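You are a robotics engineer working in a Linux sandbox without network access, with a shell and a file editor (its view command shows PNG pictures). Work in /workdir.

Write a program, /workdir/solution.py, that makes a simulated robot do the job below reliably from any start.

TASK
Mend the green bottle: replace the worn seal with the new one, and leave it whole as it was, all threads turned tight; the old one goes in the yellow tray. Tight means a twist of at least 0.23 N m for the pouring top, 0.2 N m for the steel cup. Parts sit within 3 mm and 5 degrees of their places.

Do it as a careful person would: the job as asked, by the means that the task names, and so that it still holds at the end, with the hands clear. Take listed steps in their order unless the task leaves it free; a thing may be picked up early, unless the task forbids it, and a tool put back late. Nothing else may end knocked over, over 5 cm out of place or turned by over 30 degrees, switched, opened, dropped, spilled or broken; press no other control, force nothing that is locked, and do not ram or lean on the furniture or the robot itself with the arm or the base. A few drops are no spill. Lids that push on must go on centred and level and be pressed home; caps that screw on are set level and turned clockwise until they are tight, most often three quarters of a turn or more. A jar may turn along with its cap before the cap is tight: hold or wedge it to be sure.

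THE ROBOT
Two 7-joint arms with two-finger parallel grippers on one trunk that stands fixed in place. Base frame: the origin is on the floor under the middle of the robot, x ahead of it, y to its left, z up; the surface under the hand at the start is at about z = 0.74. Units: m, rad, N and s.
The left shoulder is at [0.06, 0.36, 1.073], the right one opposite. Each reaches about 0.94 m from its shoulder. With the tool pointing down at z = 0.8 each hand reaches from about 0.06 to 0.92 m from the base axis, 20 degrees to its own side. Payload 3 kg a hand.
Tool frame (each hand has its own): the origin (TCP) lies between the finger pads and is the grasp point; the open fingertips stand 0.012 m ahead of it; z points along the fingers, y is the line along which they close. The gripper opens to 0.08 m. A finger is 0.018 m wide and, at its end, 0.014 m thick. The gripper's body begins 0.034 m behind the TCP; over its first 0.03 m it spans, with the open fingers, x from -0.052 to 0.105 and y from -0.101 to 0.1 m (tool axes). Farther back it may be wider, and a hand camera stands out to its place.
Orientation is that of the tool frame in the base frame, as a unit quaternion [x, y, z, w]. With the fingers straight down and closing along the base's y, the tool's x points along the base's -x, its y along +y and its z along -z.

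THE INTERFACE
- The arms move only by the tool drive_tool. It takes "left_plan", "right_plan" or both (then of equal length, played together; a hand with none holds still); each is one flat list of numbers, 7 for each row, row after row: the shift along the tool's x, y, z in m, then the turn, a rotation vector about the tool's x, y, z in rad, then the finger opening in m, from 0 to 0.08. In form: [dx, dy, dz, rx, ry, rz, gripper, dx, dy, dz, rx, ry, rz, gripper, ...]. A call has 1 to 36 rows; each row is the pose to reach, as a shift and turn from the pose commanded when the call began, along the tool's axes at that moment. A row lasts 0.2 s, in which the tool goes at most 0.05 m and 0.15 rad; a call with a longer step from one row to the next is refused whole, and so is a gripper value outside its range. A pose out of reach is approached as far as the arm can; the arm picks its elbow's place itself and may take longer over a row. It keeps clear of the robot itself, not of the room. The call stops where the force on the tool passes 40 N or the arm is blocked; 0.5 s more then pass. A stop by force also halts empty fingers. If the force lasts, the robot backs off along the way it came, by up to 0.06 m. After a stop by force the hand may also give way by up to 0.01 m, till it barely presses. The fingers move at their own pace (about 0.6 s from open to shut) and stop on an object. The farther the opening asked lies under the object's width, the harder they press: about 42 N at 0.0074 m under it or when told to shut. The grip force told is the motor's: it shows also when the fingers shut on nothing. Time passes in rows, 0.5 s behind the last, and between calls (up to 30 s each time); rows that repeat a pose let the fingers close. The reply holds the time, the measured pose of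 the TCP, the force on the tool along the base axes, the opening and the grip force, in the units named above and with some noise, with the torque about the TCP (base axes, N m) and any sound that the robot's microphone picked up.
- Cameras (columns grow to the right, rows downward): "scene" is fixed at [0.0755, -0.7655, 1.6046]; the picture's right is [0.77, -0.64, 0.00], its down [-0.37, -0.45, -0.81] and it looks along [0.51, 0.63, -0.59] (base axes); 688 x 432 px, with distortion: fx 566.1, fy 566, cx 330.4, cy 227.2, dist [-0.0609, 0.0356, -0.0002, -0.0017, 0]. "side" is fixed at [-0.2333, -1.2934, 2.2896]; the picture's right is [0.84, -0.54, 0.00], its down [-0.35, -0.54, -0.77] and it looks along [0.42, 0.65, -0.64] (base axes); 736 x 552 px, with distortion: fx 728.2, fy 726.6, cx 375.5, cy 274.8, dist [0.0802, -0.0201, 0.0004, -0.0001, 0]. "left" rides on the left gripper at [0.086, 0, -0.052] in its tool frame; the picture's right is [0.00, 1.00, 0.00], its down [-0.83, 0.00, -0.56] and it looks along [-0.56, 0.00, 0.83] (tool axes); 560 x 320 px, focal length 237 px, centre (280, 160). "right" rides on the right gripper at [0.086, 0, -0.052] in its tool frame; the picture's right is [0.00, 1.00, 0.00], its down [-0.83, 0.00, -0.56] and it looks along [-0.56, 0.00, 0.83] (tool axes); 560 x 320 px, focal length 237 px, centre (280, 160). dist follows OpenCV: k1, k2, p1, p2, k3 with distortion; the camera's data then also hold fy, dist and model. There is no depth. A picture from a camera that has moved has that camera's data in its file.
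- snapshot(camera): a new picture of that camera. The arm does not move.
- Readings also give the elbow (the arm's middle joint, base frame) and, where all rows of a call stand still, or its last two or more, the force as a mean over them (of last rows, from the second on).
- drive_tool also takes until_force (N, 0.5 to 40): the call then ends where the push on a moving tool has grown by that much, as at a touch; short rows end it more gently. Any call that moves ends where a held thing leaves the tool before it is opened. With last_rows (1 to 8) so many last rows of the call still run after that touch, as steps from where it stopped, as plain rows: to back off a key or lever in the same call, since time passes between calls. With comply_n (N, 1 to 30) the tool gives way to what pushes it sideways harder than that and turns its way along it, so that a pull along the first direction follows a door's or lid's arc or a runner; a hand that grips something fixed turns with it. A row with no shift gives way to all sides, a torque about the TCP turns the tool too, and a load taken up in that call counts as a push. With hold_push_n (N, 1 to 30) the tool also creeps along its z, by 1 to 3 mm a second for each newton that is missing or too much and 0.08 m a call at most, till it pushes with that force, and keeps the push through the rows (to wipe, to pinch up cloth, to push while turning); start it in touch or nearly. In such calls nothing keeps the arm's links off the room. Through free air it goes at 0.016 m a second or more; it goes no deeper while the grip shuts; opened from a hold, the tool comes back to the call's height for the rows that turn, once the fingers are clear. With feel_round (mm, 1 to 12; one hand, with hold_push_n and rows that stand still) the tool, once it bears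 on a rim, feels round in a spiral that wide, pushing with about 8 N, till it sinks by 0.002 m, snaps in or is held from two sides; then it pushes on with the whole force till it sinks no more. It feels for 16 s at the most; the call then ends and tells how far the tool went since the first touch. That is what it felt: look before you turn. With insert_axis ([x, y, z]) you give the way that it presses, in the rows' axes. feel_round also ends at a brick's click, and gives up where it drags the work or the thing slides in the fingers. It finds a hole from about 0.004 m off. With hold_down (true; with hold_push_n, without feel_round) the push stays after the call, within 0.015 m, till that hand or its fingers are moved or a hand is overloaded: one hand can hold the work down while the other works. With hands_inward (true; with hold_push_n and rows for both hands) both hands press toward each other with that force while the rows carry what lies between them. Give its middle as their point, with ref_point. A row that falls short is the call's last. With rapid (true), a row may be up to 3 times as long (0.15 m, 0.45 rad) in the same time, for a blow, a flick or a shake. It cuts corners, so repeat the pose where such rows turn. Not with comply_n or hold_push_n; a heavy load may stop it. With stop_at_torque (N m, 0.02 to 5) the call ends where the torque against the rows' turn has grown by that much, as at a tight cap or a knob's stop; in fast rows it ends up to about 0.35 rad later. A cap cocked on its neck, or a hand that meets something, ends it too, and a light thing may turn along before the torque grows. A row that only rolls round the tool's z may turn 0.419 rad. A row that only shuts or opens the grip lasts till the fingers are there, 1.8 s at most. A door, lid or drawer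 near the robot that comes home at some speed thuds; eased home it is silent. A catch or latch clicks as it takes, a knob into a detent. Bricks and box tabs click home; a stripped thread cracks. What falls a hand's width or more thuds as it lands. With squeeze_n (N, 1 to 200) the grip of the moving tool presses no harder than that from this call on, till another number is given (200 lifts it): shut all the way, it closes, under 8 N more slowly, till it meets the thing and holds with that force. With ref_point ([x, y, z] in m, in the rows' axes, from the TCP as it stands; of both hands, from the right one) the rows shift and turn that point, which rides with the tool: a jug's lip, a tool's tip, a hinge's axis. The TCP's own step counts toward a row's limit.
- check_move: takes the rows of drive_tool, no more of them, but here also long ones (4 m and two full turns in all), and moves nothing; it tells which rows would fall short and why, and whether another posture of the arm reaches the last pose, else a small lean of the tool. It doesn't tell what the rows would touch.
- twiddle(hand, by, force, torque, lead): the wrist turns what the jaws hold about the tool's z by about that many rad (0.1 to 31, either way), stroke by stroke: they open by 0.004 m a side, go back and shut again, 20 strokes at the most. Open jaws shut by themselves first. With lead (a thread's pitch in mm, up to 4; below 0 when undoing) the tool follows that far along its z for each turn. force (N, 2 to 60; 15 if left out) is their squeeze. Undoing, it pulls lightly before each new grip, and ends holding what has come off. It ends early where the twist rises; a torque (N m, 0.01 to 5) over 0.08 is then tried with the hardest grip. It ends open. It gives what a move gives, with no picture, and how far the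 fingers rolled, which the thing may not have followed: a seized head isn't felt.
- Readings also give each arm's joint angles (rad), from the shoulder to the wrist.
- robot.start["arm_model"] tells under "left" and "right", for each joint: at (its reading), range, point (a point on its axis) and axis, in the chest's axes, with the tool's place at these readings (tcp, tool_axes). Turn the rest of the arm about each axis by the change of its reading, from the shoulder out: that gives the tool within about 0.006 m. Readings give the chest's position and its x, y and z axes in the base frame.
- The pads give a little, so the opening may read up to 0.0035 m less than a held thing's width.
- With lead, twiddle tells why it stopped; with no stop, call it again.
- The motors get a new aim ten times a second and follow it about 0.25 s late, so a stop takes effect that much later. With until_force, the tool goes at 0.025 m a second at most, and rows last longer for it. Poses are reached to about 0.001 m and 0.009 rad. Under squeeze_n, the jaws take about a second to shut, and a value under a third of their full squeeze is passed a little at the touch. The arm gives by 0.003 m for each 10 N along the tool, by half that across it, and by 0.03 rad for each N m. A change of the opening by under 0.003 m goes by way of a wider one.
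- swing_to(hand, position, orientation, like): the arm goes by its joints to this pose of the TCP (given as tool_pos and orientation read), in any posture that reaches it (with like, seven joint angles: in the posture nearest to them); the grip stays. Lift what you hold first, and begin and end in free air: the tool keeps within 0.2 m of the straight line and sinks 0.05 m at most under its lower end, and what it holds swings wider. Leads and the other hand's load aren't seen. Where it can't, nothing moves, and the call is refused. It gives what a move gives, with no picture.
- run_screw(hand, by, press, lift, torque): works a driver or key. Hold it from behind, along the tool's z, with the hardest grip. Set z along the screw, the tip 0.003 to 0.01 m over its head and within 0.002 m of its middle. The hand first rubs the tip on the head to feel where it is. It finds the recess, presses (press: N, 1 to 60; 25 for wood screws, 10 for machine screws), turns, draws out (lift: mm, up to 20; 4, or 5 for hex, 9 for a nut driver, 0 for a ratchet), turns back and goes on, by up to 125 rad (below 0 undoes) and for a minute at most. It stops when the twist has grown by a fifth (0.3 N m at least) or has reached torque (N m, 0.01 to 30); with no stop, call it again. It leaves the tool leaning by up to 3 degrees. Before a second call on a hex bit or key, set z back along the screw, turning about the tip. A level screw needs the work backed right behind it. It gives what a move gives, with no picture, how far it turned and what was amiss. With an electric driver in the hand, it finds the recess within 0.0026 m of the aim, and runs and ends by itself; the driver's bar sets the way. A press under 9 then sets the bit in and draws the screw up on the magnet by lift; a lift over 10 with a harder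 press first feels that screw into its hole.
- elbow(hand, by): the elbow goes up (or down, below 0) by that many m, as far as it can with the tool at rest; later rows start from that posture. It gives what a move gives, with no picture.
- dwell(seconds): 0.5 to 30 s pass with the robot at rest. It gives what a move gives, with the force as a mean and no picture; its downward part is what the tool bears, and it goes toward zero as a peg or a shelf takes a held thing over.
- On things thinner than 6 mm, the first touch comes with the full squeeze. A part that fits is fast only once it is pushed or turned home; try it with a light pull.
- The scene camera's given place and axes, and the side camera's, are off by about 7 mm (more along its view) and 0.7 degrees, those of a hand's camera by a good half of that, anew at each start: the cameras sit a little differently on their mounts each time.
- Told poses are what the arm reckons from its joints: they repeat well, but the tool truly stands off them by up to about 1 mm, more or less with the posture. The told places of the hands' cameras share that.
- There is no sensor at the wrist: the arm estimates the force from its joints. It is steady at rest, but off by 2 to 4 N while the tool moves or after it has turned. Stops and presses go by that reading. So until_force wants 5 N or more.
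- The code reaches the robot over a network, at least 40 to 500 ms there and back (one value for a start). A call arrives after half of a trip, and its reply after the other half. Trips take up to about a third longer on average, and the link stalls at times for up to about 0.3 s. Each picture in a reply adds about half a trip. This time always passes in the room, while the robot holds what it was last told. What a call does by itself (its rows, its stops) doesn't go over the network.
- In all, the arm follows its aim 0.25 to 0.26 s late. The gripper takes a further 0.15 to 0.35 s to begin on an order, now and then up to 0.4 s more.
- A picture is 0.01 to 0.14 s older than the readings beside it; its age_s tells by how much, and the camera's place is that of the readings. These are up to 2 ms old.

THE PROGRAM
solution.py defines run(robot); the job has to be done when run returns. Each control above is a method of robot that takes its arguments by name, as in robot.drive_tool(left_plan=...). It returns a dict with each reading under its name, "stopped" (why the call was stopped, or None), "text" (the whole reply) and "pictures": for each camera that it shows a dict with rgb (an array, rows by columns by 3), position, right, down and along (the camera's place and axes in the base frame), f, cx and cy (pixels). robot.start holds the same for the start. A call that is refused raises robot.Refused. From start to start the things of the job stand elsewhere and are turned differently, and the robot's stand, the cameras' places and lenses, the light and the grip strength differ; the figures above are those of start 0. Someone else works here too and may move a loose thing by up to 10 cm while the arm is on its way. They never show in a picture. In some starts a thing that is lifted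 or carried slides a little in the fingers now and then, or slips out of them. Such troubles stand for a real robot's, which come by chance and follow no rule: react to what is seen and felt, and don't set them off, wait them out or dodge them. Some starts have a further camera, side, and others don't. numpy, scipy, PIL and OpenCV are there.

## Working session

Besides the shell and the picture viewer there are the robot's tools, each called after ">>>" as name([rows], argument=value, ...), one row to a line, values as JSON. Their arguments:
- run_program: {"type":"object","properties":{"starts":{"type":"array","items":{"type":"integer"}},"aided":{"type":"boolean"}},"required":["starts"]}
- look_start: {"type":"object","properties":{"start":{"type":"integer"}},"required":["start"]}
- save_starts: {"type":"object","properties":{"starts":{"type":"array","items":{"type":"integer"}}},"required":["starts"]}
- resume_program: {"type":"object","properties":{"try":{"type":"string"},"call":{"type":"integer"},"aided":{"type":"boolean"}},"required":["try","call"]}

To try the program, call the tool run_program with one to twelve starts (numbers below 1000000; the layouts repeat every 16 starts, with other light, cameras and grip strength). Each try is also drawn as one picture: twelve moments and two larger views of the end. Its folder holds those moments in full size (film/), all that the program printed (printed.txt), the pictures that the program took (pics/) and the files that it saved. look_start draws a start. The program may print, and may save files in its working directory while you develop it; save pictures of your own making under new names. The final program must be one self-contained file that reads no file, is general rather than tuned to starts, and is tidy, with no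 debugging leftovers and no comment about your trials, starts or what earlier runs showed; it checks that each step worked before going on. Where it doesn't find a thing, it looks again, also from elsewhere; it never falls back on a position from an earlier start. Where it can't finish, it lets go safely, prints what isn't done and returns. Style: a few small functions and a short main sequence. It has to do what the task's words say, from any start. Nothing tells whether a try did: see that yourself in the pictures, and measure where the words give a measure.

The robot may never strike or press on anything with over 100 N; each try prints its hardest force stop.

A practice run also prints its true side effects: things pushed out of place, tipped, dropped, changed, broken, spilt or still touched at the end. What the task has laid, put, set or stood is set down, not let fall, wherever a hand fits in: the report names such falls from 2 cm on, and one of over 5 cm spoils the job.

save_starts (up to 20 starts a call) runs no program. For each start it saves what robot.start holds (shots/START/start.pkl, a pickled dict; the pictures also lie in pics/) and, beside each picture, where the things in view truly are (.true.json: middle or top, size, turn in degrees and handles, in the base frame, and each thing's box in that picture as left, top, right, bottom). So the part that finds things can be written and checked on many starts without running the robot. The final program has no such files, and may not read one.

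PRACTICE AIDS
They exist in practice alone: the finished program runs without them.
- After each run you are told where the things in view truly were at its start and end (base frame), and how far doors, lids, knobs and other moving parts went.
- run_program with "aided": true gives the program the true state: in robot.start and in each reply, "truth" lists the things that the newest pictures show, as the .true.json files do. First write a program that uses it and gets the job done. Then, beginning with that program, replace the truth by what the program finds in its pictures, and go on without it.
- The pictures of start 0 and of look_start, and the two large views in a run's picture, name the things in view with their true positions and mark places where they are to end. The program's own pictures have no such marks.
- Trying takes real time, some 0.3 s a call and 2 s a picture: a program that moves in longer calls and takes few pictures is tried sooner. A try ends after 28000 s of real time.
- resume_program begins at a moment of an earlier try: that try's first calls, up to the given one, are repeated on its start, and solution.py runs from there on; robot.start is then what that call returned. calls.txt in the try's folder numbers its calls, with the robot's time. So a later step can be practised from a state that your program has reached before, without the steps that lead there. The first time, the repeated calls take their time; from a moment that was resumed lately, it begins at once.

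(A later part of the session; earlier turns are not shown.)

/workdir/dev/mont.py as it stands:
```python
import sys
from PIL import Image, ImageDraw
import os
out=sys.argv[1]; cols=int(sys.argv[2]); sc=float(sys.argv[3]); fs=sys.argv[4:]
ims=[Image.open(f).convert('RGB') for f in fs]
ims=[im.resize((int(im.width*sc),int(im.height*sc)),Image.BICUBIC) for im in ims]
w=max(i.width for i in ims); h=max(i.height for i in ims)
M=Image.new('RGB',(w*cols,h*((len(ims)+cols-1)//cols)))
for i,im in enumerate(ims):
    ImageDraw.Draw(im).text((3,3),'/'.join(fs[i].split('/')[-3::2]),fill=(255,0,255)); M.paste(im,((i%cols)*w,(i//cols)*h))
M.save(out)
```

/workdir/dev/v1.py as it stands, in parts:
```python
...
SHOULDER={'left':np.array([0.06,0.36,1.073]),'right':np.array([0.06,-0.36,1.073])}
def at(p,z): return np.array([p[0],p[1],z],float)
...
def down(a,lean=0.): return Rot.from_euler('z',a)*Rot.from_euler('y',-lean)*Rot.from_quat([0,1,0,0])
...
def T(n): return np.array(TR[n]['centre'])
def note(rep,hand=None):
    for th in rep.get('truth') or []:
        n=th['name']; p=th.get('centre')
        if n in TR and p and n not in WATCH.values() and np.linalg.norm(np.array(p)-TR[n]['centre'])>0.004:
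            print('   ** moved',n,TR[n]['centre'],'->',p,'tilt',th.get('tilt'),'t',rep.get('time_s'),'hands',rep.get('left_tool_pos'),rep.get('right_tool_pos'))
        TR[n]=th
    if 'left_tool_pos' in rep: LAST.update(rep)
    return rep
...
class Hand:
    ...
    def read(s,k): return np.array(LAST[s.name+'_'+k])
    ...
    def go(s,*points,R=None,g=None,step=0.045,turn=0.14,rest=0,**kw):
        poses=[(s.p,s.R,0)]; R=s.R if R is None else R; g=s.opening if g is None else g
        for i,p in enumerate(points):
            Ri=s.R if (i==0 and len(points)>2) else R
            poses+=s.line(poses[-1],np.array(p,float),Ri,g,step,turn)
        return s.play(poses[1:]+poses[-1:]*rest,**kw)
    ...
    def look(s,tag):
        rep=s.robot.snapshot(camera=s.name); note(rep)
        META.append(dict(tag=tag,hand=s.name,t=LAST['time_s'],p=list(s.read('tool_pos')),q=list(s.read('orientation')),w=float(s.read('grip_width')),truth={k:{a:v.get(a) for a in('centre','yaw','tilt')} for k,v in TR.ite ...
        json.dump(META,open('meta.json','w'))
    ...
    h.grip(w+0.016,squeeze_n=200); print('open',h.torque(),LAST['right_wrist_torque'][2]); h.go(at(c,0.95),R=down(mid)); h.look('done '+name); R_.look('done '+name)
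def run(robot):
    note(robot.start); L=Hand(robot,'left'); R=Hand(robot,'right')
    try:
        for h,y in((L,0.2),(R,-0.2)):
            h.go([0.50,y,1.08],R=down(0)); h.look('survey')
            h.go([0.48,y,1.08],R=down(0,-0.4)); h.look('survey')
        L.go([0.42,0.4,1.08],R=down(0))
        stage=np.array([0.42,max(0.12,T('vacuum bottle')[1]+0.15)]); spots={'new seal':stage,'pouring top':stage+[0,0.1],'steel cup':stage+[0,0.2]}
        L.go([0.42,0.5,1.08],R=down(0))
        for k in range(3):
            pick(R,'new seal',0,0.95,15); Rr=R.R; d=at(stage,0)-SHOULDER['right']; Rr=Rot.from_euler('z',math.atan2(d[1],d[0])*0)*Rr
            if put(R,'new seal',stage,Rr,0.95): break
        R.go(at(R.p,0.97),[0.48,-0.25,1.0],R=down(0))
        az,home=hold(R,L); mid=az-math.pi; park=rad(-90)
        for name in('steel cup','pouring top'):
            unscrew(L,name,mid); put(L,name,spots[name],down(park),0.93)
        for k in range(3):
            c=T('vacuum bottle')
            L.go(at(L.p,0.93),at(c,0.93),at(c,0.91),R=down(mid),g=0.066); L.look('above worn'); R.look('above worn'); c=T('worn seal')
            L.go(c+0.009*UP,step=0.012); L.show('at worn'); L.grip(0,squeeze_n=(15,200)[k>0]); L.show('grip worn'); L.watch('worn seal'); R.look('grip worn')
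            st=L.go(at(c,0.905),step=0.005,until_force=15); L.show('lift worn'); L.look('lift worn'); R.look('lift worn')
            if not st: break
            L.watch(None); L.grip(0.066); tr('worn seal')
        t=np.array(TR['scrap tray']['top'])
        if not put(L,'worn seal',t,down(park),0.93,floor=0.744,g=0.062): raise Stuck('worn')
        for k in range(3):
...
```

View /workdir/runs/012_start2/film.png

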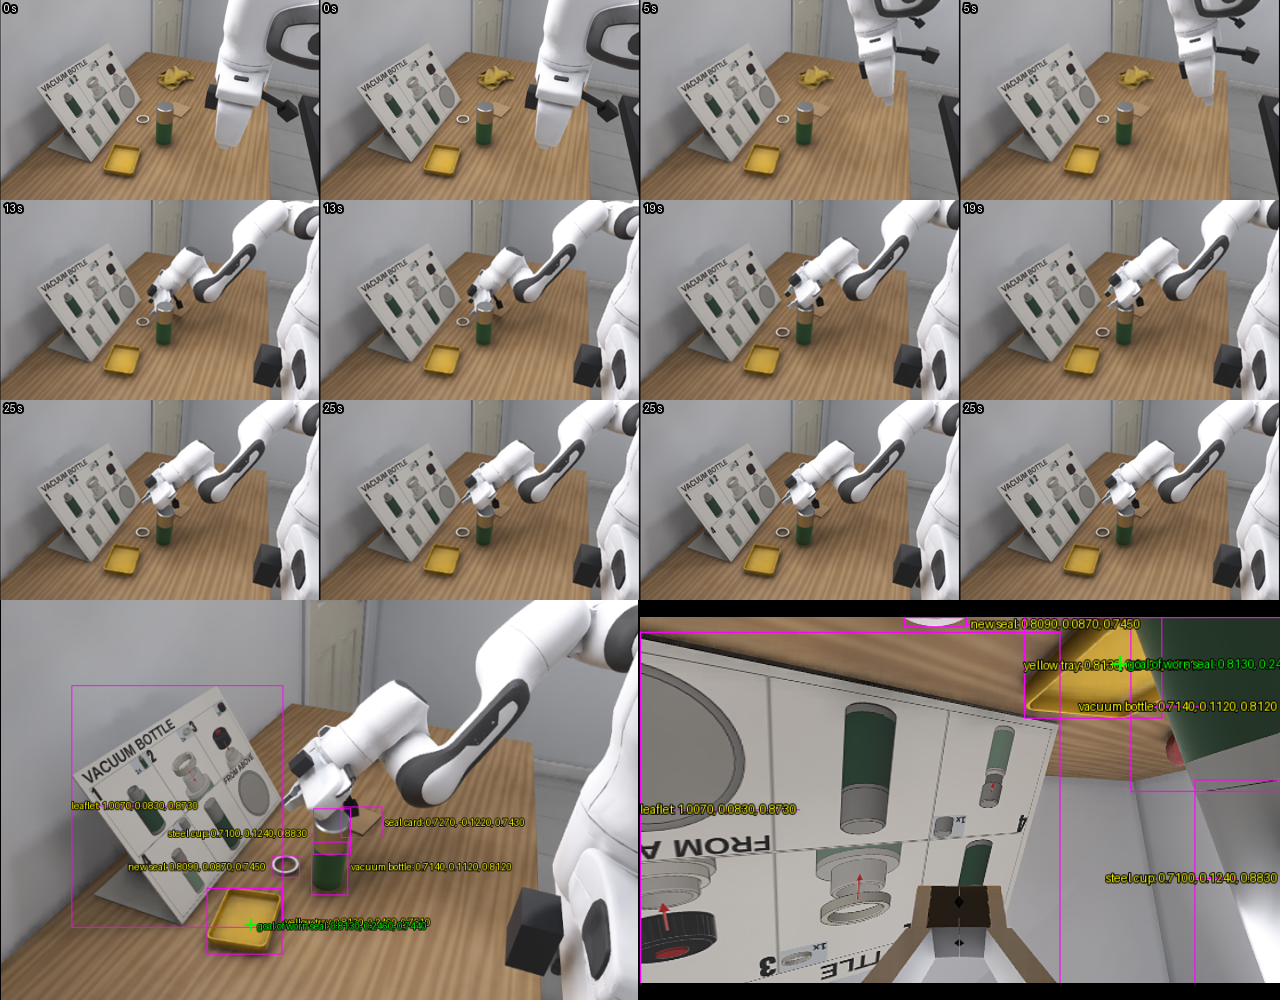

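```bash
cd /workdir && for s in 6 14 9; do echo == $s; grep -v "^   >> .*40 N'\]$" runs/012_start$s/printed.txt | grep -E -A2 "^turned|^seat|^zero|  step|^open" | grep -v "^--" | sed -n 1,60p | grep -E "turned|seat|zero|step|open|pouring" | cut -c1-150 | head -34; done; python3 -c "
import json,os
m=json.load(open('runs/012_start0/meta.json'));p=sorted(f for f in os.listdir('runs/012_start0/pics') if f.endswith('png') and not f.startswith('000'))
print(len(m),len(p))
for a,b in zip(m,p): print(b,a['tag'],end='; ')
"; ls -la --time-style=full-iso runs/012_start*/film.png
```

```text
== 6
seat 0.8915 left t 251.3 p [ 0.7149 -0.0262  0.8906] F [ 0.8 -0.4 -0.6] T [ 0.25  0.   -0.01] w 0.0504 36.2
       pouring top [0.715, -0.026, 0.886] -55.0 0
turned 110 left t 258.2 p [ 0.7149 -0.0265  0.8898] F [-2.8  0.7 -3.3] T [-0.18 -0.38  0.26] w 0.0504 35.4
       pouring top [0.715, -0.026, 0.885] -165.0 0
turned 211 left t 264.8 p [ 0.714  -0.0262  0.8891] F [-2.5  1.  -0.5] T [-0.24 -0.25  0.43] w 0.0504 35.5
       pouring top [0.716, -0.026, 0.884] 94.0 0
zero 0.2 0.15 -0.1 14.8
  step 0 0.33 0.37 -0.16 err 0.004 90.0 -107.0 0.884 0.809
  step 1 0.34 0.15 -0.14 err 0.005 86.0 -107.0 0.884 0.809
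  step 2 0.34 0.3 -0.05 err 0.002 82.0 -107.0 0.884 0.809
  step 3 0.32 0.3 0.0 err 0.004 78.0 -107.0 0.884 0.809
  step 4 0.35 0.16 -0.02 err 0.007 74.0 -107.0 0.884 0.809
  step 5 0.26 0.28 -0.07 err 0.002 70.0 -107.0 0.884 0.809
  step 6 0.29 0.22 -0.04 err 0.005 66.0 -107.0 0.884 0.809
  step 7 0.28 0.31 -0.17 err 0.004 62.0 -107.0 0.884 0.809
open 0.28 -0.14
seat 0.8955 left t 323.5 p [ 0.7153 -0.0267  0.8947] F [ 2.2 -0.5  0.3] T [0.24 0.07 0.04] w 0.0588 35.6
turned 110 left t 331.2 p [ 0.7148 -0.0259  0.8941] F [-2.2  1.1 -2. ] T [-0.71 -0.39  0.23] w 0.0588 35.7
turned 220 left t 337.6 p [ 0.7146 -0.0258  0.8925] F [-1.5 -0.8 -0.3] T [-0.09 -0.42  0.28] w 0.0586 36.0
turned 330 left t 343.9 p [ 0.7147 -0.0258  0.8917] F [-0.3 -1.6 -2. ] T [-0.33 -0.35  0.23] w 0.0588 35.8
turned 440 left t 350.3 p [ 0.7148 -0.026   0.891 ] F [-1.4 -1.7 -0.8] T [-0.32 -0.42  0.16] w 0.059 35.8
turned 550 left t 356.3 p [ 0.7148 -0.0263  0.8902] F [ 1.  -2.2 -1.3] T [-0.31 -0.54  0.36] w 0.0594 35.8
turned 660 left t 366.6 p [ 0.7152 -0.0258  0.8895] F [-2.4 -1.8 -0.4] T [-0.02 -0.39  0.29] w 0.0594 35.7
turned 710 left t 373.1 p [ 0.7147 -0.0259  0.8887] F [-0.2  2.6  1.2] T [-0.44 -0.01 -0.01] w 0.0594 35.6
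zero 0.04 0.03 -0.21 36.3
  step 0 0.46 0.43 -0.47 err 0.021 -49.0 -108.0 0.881 0.809
  step 1 0.43 0.31 -0.39 err 0.018 -53.0 -108.0 0.881 0.808
  step 2 0.71 0.72 -0.73 err 0.029 -56.0 -108.0 0.881 0.808
  step 3 0.94 1.09 -1.2 err 0.037 -57.0 -109.0 0.881 0.809
  step 4 0.79 0.57 -0.64 err 0.03 -56.0 -108.0 0.881 0.809
  step 5 0.63 0.53 -0.3 err 0.022 -56.0 -108.0 0.881 0.809
  step 6 1.4 1.5 -1.34 err 0.045 -58.0 -110.0 0.881 0.809
  step 7 1.27 1.17 -1.18 err 0.04 -59.0 -111.0 0.881 0.809
open 0.16 -0.13
== 14
seat 0.8925 left t 217.4 p [ 0.702  -0.0442  0.8916] F [0.5 0.  0.8] T [-0.11  0.05  0.  ] w 0.0507 33.1
       pouring top [0.703, -0.045, 0.886] -59.0 0
turned 110 left t 222.2 p [ 0.7028 -0.0441  0.8909] F [ 2.1 -0.5 -0.7] T [0.08 0.01 0.07] w 0.0507 33.0
       pouring top [0.702, -0.044, 0.885] -169.0 0
turned 220 left t 227.8 p [ 0.7022 -0.0451  0.8896] F [2.3 1.4 0.9] T [ 0.03 -0.05  0.23] w 0.0505 33.4
       pouring top [0.701, -0.045, 0.884] 81.0 0
turned 330 left t 233.5 p [ 0.7021 -0.0449  0.889 ] F [2.2 0.5 0.7] T [ 0.12  0.05 -0.22] w 0.0505 32.7
       pouring top [0.701, -0.045, 0.883] -29.0 0
turned 440 left t 239.0 p [ 0.7022 -0.0449  0.888 ] F [ 3.1 -0.1  0.8] T [ 0.08 -0.11 -0.08] w 0.0507 33.2
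       pouring top [0.701, -0.045, 0.882] -139.0 0
turned 550 left t 244.7 p [ 0.7023 -0.0447  0.8872] F [ 2.2 -0.4  0.6] T [ 0.14 -0.17 -0.03] w 0.0505 32.9
       pouring top [0.702, -0.045, 0.882] 110.0 0
turned 660 left t 252.3 p [ 0.7023 -0.0449  0.8858] F [ 3.4 -0.6 -1.2] T [ 0.36 -0.18  0.02] w 0.0505 32.7
       pouring top [0.701, -0.045, 0.881] 0.0 0
turned 727 left t 258.8 p [ 0.7021 -0.0447  0.8857] F [-1.6  1.2  1.2] T [-0.03  0.2  -0.58] w 0.0507 32.9
       pouring top [0.702, -0.045, 0.88] -67.0 0
zero 0.1 0.0 -0.47 15.3
  step 0 0.41 0.43 -0.85 err 0.025 -68.0 -110.0 0.88 0.809
  step 1 0.19 0.22 -0.8 err 0.025 -68.0 -110.0 0.88 0.809
  step 2 0.66 0.56 -1.12 err 0.034 -69.0 -110.0 0.88 0.809
  step 3 0.52 0.4 -0.87 err 0.029 -70.0 -110.0 0.88 0.809
  step 4 0.5 0.44 -0.88 err 0.028 -70.0 -110.0 0.88 0.809
  step 5 0.35 0.34 -0.8 err 0.03 -70.0 -110.0 0.88 0.809
  step 6 0.14 0.21 -0.82 err 0.027 -70.0 -110.0 0.88 0.809
  step 7 0.5 0.49 -0.88 err 0.027 -70.0 -110.0 0.88 0.809
open 0.01 -0.54
seat 0.8945 left t 308.1 p [ 0.7041 -0.0492  0.9134] F [-2.  -0.7  0.2] T [ 0.18 -0.46  0.11] w 0.0587 32.9
turned 110 left t 312.9 p [ 0.7018 -0.0493  0.8936] F [-11.    6.3   3.8] T [ 0.29 -0.04  0.01] w 0.0587 32.6
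turned 220 left t 319.8 p [ 0.702  -0.0461  0.8919] F [-1.3  0.  -0.4] T [ 0.02 -0.22 -0.01] w 0.0587 32.8
turned 330 left t 325.4 p [ 0.7015 -0.0462  0.8915] F [-3.3  3.   3.5] T [-0.02 -0.29  0.01] w 0.0588 33.1
turned 440 left t 331.2 p [ 0.7016 -0.0461  0.8903] F [-1.7  1.2  0.1] T [ 0.17 -0.34  0.22] w 0.0592 32.9
turned 550 left t 336.9 p [ 0.7021 -0.0458  0.8889] F [-2.4  0.9  0.7] T [ 0.08 -0.17 -0.2 ] w 0.0595 32.8
turned 660 left t 344.6 p [ 0.7017 -0.046   0.8883] F [-0.8  2.   0.1] T [-0.16  0.   -0.05] w 0.0595 33.2
turned 715 left t 352.3 p [ 0.702  -0.046   0.8879] F [-0.6 -0.8  0.8] T [-0.08  0.   -0.19] w 0.0595 32.8
== 9
seat 0.8895 left t 218.4 p [ 0.6132 -0.0386  0.8901] F [-0.7  0.1  0.4] T [-0.01 -0.21  0.13] w 0.0507 37.9
       pouring top [0.613, -0.038, 0.886] -55.0 0
turned 110 left t 223.3 p [ 0.6123 -0.0385  0.889 ] F [-2.8  2.7  2.3] T [ 0.16  0.13 -0.04] w 0.0507 37.8
       pouring top [0.613, -0.038, 0.885] -166.0 0
turned 220 left t 229.1 p [ 0.6129 -0.038   0.8862] F [-1.3 -0.3 -1.3] T [-0.01 -0.1  -0.01] w 0.051 37.9
       pouring top [0.613, -0.038, 0.884] 84.0 0
turned 330 left t 234.7 p [ 0.6129 -0.0382  0.8856] F [-1.5  1.3 -1.7] T [-0.29 -0.08  0.02] w 0.0507 38.3
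       pouring top [0.613, -0.038, 0.883] -26.0 0
turned 440 left t 240.9 p [ 0.6129 -0.0381  0.8841] F [-1.3  0.4 -0.7] T [-0.01 -0.07  0.07] w 0.0507 38.6
       pouring top [0.613, -0.038, 0.882] -135.0 0
turned 550 left t 247.0 p [ 0.6129 -0.0384  0.8844] F [-1.3  1.   1.5] T [0.13 0.08 0.01] w 0.0504 37.6
       pouring top [0.613, -0.038, 0.881] 114.0 0
turned 660 left t 254.7 p [ 0.6131 -0.0377  0.8831] F [ 0.1  0.7 -1.3] T [-0.38  0.29 -0.01] w 0.0504 38.3
       pouring top [0.613, -0.038, 0.881] 4.0 0
turned 730 left t 261.7 p [ 0.6127 -0.0382  0.8828] F [-0.8 -0.7  0.8] T [-0.35  0.08 -0.35] w 0.0507 38.6
       pouring top [0.613, -0.038, 0.88] -64.0 0
zero 0.12 -0.07 -0.71 15.2
  step 0 0.32 0.35 -1.02 err 0.021 -65.0 -106.0 0.88 0.809
  step 1 0.09 0.14 -0.95 err 0.018 -65.0 -105.0 0.88 0.809
  step 2 0.12 0.07 -0.86 err 0.02 -65.0 -105.0 0.88 0.809
  step 3 0.4 0.47 -1.18 err 0.022 -66.0 -106.0 0.88 0.809
  step 4 0.47 0.44 -1.23 err 0.021 -66.0 -106.0 0.88 0.809
  step 5 0.23 0.29 -1.19 err 0.021 -66.0 -106.0 0.88 0.809
  step 6 0.47 0.47 -1.02 err 0.019 -66.0 -106.0 0.88 0.809
  step 7 0.19 0.13 -0.91 err 0.02 -66.0 -105.0 0.88 0.809
open -0.19 -0.55
seat 0.8955 left t 310.7 p [ 0.6134 -0.0406  0.895 ] F [0.1 0.8 0.7] T [-0.09  0.06  0.36] w 0.0594 38.5
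turned 110 left t 315.5 p [ 0.6116 -0.0388  0.8942] F [-4.4  1.4  0.5] T [0.2  0.27 0.06] w 0.0594 38.2
turned 220 left t 322.3 p [ 0.6121 -0.0388  0.892 ] F [-0.1 -0.3 -1. ] T [0.05 0.05 0.09] w 0.0594 37.8
turned 330 left t 327.9 p [ 0.6124 -0.0383  0.8913] F [ 0.1 -0.5 -0.6] T [ 0.21  0.18 -0.16] w 0.0591 38.6
turned 440 left t 333.4 p [ 0.6122 -0.0384  0.8901] F [ 0.5 -1.7 -1.2] T [ 0.16  0.25 -0.06] w 0.0588 37.8
turned 550 left t 339.4 p [ 0.6122 -0.0387  0.8895] F [0.6 0.9 0.3] T [-0.05  0.05  0.01] w 0.0585 38.0
turned 660 left t 347.2 p [ 0.612  -0.0383  0.8896] F [1.4 0.1 0.2] T [-0.3   0.09 -0.02] w 0.0588 38.1
turned 722 left t 353.8 p [ 0.6129 -0.0384  0.8884] F [ 0.3 -0.3 -0.9] T [-0.23  0.22 -0.45] w 0.0591 37.5
48 48
002_left.png survey; 004_left.png survey; 006_right.png survey; 009_right.png survey; 014_right.png hover new seal; 016_right.png near new seal; 020_right.png gripped new seal; 024_right.png low new seal; 028_right.png put new seal; 034_right.png side far; 036_right.png side near; 042_left.png above steel cup; 045_left.png round steel cup; 062_left.png free steel cup; 064_left.png off steel cup; 067_left.png low steel cup; 071_left.png put steel cup; 074_left.png above pouring top; 077_left.png round pouring top; 097_left.png free pouring top; 099_left.png off pouring top; 101_left.png low pouring top; 106_left.png put pouring top; 108_left.png above worn; 109_right.png above worn; 113_right.png grip worn; 115_left.png lift worn; 116_right.png lift worn; 118_left.png low worn seal; 123_left.png put worn seal; 125_left.png hover new seal; 127_left.png near new seal; 131_left.png gripped new seal; 134_left.png over new seal; 140_left.png seal on; 141_right.png seal on; 143_left.png hover pouring top; 145_left.png near pouring top; 148_left.png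 gripped pouring top; 152_left.png over pouring top; 199_left.png done pouring top; 200_right.png done pouring top; 202_left.png hover steel cup; 204_left.png near steel cup; 207_left.png gripped steel cup; 211_left.png over steel cup; 257_left.png done steel cup; 258_right.png done steel cup; -rw-r--r-- 1 agent agent 1512260 1970-01-01 00:00:00.000000000 +0000 runs/012_start0/film.png
-rw-r--r-- 1 agent agent 1488222 1970-01-01 00:00:00.000000000 +0000 runs/012_start14/film.png
-rw-r--r-- 1 agent agent 1379244 1970-01-01 00:00:00.000000000 +0000 runs/012_start15/film.png
-rw-r--r-- 1 agent agent 1043467 1970-01-01 00:00:00.000000000 +0000 runs/012_start2/film.png
-rw-r--r-- 1 agent agent 1465947 1970-01-01 00:00:00.000000000 +0000 runs/012_start6/film.png
-rw-r--r-- 1 agent agent 1546030 1970-01-01 00:00:00.000000000 +0000 runs/012_start9/film.png
```

```bash
cd /workdir/runs/012_start0/pics && python3 ../../../dev/mont.py /tmp/m1.png 3 0.8 002_left.png 004_left.png 006_right.png 009_right.png 014_right.png 016_right.png 020_right.png 024_right.png 028_right.png 034_right.png 036_right.png 042_left.png && python3 ../../../dev/mont.py /tmp/m2.png 3 0.8 045_left.png 064_left.png 071_left.png 074_left.png 099_left.png 106_left.png 108_left.png 109_right.png 115_left.png 116_right.png 118_left.png 123_left.png 134_left.png 140_left.png 141_right.png
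```

```text
(no output)
```

View /tmp/m1.png

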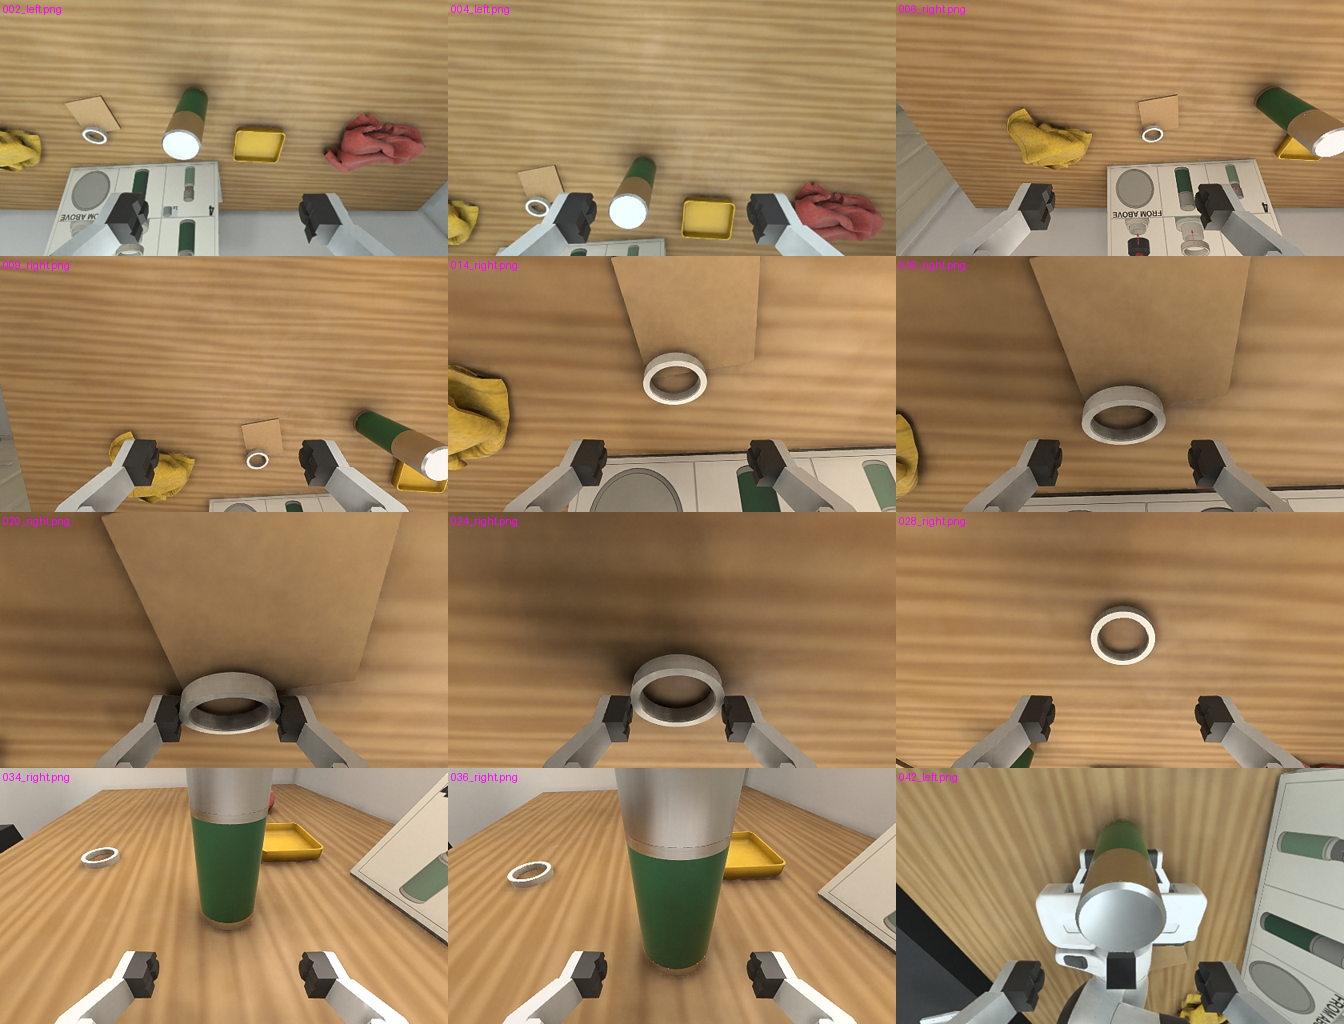

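View /tmp/m2.png

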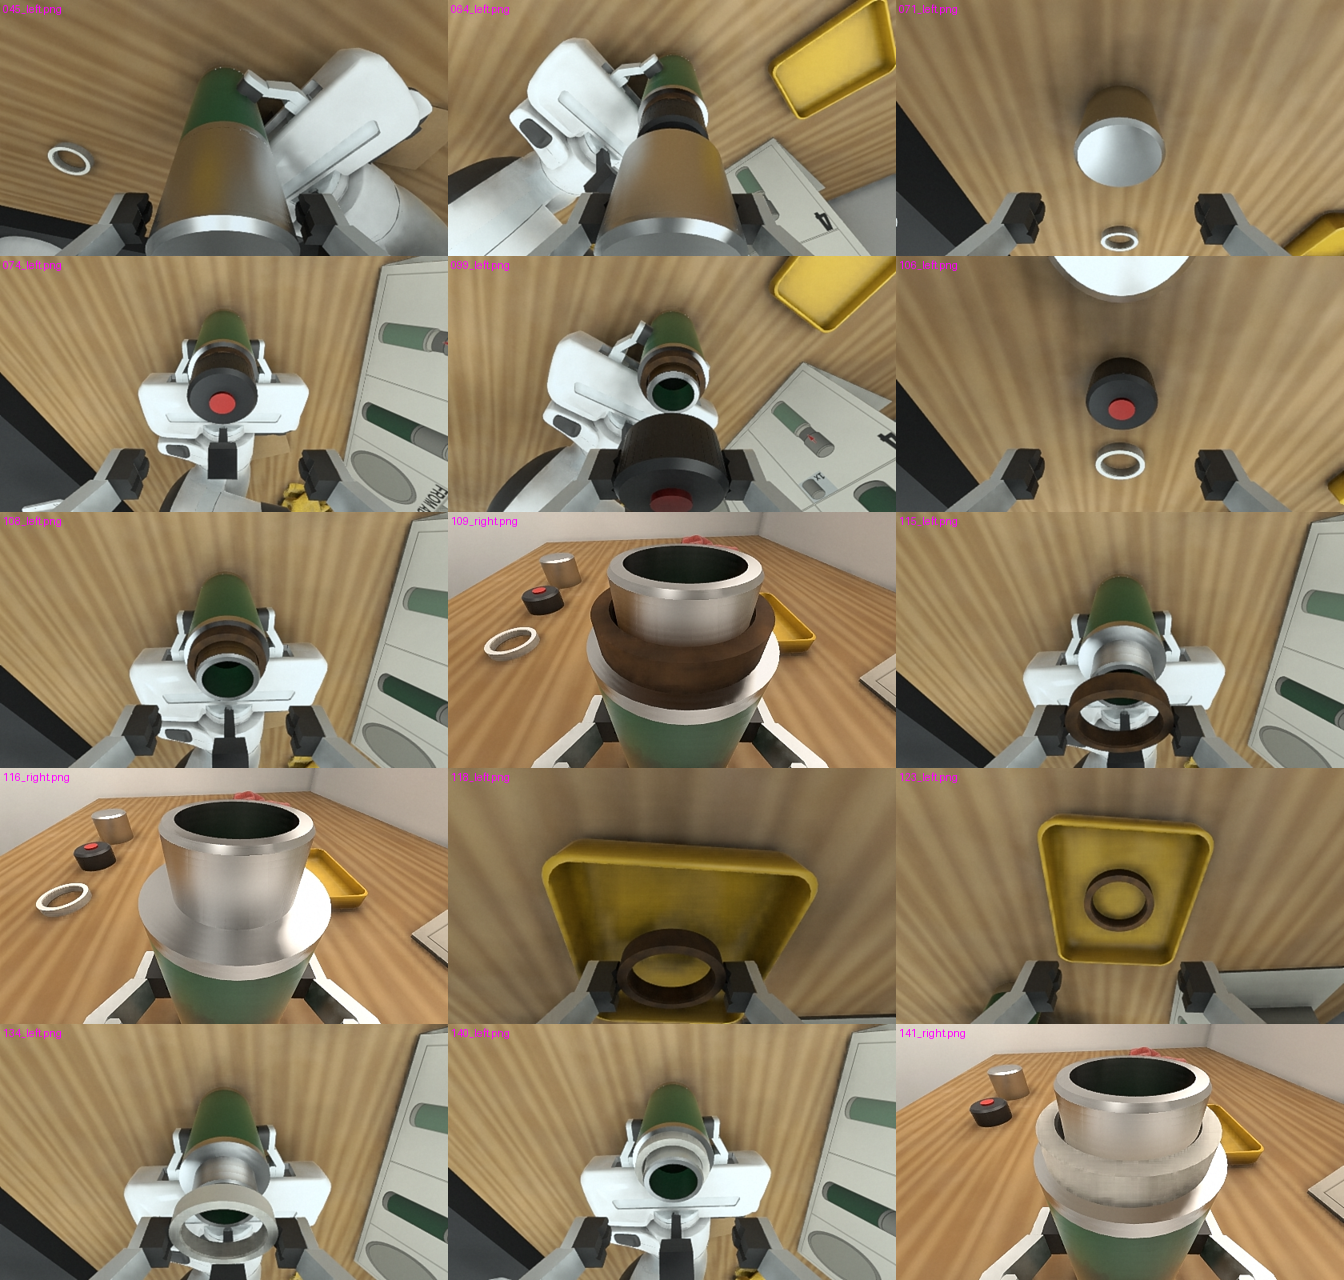

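```bash
cd /workdir && cat > /tmp/z.py <<'E'
import cv2,numpy as np
fs=['runs/012_start0/pics/028_right.png','runs/012_start0/pics/004_left.png','runs/012_start6/pics/004_left.png','runs/012_start9/pics/004_left.png','runs/012_start14/pics/002_left.png','runs/012_start15/pics/006_right.png']
o=[]
for f in fs:
    im=cv2.imread(f)[215:300,130:215]; im=(255*(im/255.)**0.6).astype('uint8')
    o.append(cv2.resize(im,None,fx=5,fy=5,interpolation=cv2.INTER_CUBIC))
cv2.imwrite('/tmp/z.png',np.vstack([np.hstack(o[:3]),np.hstack(o[3:])]))
E
python3 /tmp/z.py; cat runs/012_start0/pics/028_right.json; cat dev/aid.py | head -60
```

```text
{"position": [0.333, 0.2851, 0.8737], "right": [0.0032, 1.0, 0.0009], "down": [0.8275, -0.0032, 0.5615], "along": [0.5615, -0.001, -0.8275], "f": 236.7, "cx": 280.0, "cy": 160.0, "age_s": 0.036}D=lambda a,p=0:frame(math.radians(a),math.radians(p))
XY=lambda p:np.array([p[0],p[1],0.])
def T(b,n): return np.array(b.truth[n]['centre'])
def press(b,h,f=5,n=6,**kw):
    return b.drive(h,[[0,0,0,0,0,0,b.grip[h]]]*n,hold_push_n=f,**kw)
def put(b,h,xy,drop,R,name):
    b.move(h,XY(xy)+(0.74+drop+0.012)*UP,R); b.tr(name)
    press(b,h); b.show(h,'put'); b.tr(name)
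    b.setgrip(h,0.08); b.move(h,b.pose(h)[0]+0.07*UP); b.snap(h); b.tr(name)
def pick(b,h,name,up,R,sq):
    p=T(b,name); b.move(h,XY(p)+0.83*UP,R,g=0.08); b.snap(h); p=T(b,name)
    b.move(h,XY(p)+0.81*UP,R); b.snap(h); p=T(b,name)
    b.move(h,p+up*UP,R,step=0.015); b.setgrip(h,0.0,squeeze_n=sq); b.show(h,'pick '+name); b.tr(name); b.snap(h)
def hold(b):
    robot=b.r; A=Arm(robot.start,'right')
    c=XY(T(b,'vacuum bottle'))
    az=math.radians(65); R=side_frame(az,math.radians(5)); u=np.array([math.cos(az),math.sin(az),0])
    p=c-0.12*u+0.95*UP
    q,e=A.ik(p,R,[0.0,0.5,0.25,2.3,2.2,1.2,0.1]); print(q,e)
    b.note(robot.swing_to(hand='right',position=list(p),orientation=list(R.as_quat()),like=list(q))); b.sync('right')
    b.move('right',c-0.08*u+0.80*UP,R); b.snap('right'); c=XY(T(b,'vacuum bottle'))
    b.move('right',c-0.05*u+0.80*UP,R)
    b.move('right',c-0.002*u+0.80*UP,R,step=0.01)
    b.setgrip('right',0.0,squeeze_n=200); b.show('right','hold'); print(b.last['right_joint angles']); b.tr('vacuum bottle')
def unscrew(b,name,z,w):
    h='left'; c=XY(T(b,'vacuum bottle'))
    b.move(h,c+0.96*UP,D(-115),g=0.08); b.snap(h); c=XY(T(b,'vacuum bottle'))
    b.move(h,c+z*UP,D(-160),g=w+0.014,step=0.015)
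    for i in range(12):
        b.move(h,c+z*UP,D(-160),astep=0.4)
        b.setgrip(h,0.0,squeeze_n=200)
        z+=0.00075
        b.move(h,c+z*UP,D(-70),astep=0.4)
        if i>=7:
            b.move(h,c+(z+0.006)*UP,hold=2); b.show(h,'pull'); b.tr(name)
            if b.last[h+'_tool_pos'][2]-z>0.0042: break
            b.move(h,c+z*UP)
        b.setgrip(h,w+0.012)
    b.move(h,c+(z+0.05)*UP,D(-70),step=0.01); b.tr(name); b.snap(h)
def away(b,h,xy):
    p=b.pose(h)[0]; b.move(h,XY(xy)+p[2]*UP,D(-90))
def opening(b):
    b.move('left',[0.45,0.3,1.05],D(0))
    pick(b,'right','new seal',0.009,D(0),15)
    b.move('right',b.pose('right')[0]+0.05*UP); b.move('right',[0.45,-0.12,0.8])
    put(b,'right',[0.40,0.12],0.014,D(0),'new seal')
    b.move('right',[0.45,-0.25,1.0],D(0))
    hold(b)
    unscrew(b,'steel cup',0.889,0.06); away(b,'left',[0.40,0.36]); put(b,'left',[0.40,0.36],0.034,D(-90),'steel cup')
    b.move('left',[0.42,0.33,0.96])
    unscrew(b,'pouring top',0.884,0.052); away(b,'left',[0.40,0.24]); put(b,'left',[0.40,0.24],0.019,D(-90),'pouring top')
    b.move('left',[0.42,0.24,0.96]); h='left'; c=XY(T(b,'vacuum bottle'))
    b.move(h,c+0.93*UP,D(-115),g=0.066); b.snap(h); b.snap('right')
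    b.move(h,c+0.869*UP,step=0.015); b.setgrip(h,0.0,squeeze_n=15); b.move(h,c+0.94*UP,step=0.01); b.snap(h); b.snap('right')
    t=b.truth['scrap tray']['top']; b.move(h,XY(t)+0.94*UP); b.snap(h); t=b.truth['scrap tray']['top']
    b.move(h,XY(t)+0.768*UP); press(b,h); b.show(h); b.setgrip(h,0.062); b.move(h,XY(t)+0.83*UP); b.snap(h); b.tr('worn seal'); b.move(h,XY(t)+0.96*UP)
    b.move(h,[0.42,0.2,0.96],D(-90))
    pick(b,h,'new seal',0.009,D(-90),15)
    b.move(h,XY(b.pose(h)[0])+0.94*UP); b.move(h,c+0.94*UP,D(-115)); b.move(h,c+0.90*UP); b.snap(h); b.tr('new seal','vacuum bottle')
    off=XY(T(b,'vacuum bottle')-T(b,'new seal'))[ WARN:0@0.105] global loadsave.cpp:275 findDecoder imread_('runs/012_start15/pics/006_right.png'): can't open/read file: check file path/integrity
Traceback (most recent call last):
  File "/tmp/z.py", line 5, in <module>
    im=cv2.imread(f)[215:300,130:215]; im=(255*(im/255.)**0.6).astype('uint8')
       ~~~~~~~~~~~~~^^^^^^^^^^^^^^^^^
TypeError: 'NoneType' object is not subscriptable
```

View /tmp/z.png

```text
The path /tmp/z.png does not exist. Please provide a valid path.
```

```bash
cd /workdir && sed -i "s#runs/012_start15/pics/006_right.png#runs/012_start15/pics/002_left.png#" /tmp/z.py && python3 /tmp/z.py
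```

```text
(no output)
```

View /tmp/z.png

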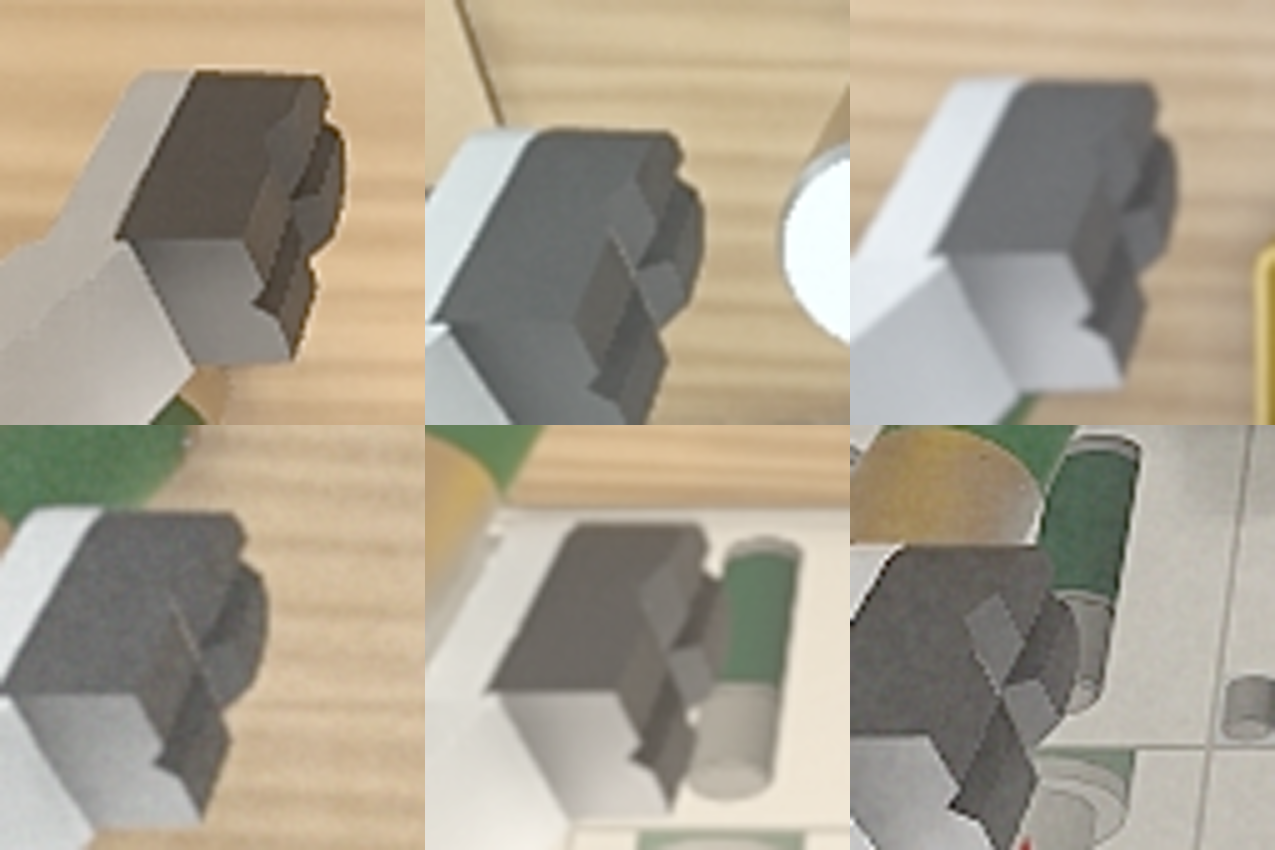

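```bash
cd /workdir && python3 - <<'E'
src=open('dev/v1.py').read()
src=src[:src.index('def run(robot):')]+'''
def run(robot):
    note(robot.start); L=Hand(robot,'left'); R=Hand(robot,'right')
    for h,y in((L,0.2),(R,-0.2)):
        h.go([0.50,y,1.08],R=down(0)); h.look('survey')
        h.go([0.48,y,1.08],R=down(0,-0.4)); h.look('survey')
        h.go([0.66,y,1.08],R=down(0,-0.3)); h.look('survey')
        h.go([0.45,2.2*y,1.08],R=down(0))
    for h,y,yaws in((L,0.44,(20,-40,-100,-160)),(R,-0.44,(-30,30,90,150))):
        c=T('vacuum bottle')
        if np.hypot(*(c-SHOULDER[h.name])[:2])>0.80: continue
        h.go(at(c,1.0),R=down(rad(yaws[0]))); h.look('cal')
        for i,a in enumerate(yaws):
            c=T('vacuum bottle')
            for z in ((0.97,0.935),(0.935,0.97))[i%2]:
                h.go(at(c,z),R=down(rad(a)),turn=0.39 if abs(h.p[2]-z)<1e-4 and np.linalg.norm((h.p-c)[:2])<1e-5 else 0.14); h.look('cal')
        h.go(at(c,1.05),[0.45,y,1.08],R=down(0))
'''
open('dev/cal.py','w').write(src)
E
cp dev/cal.py solution.py
```

```text
(no output)
```

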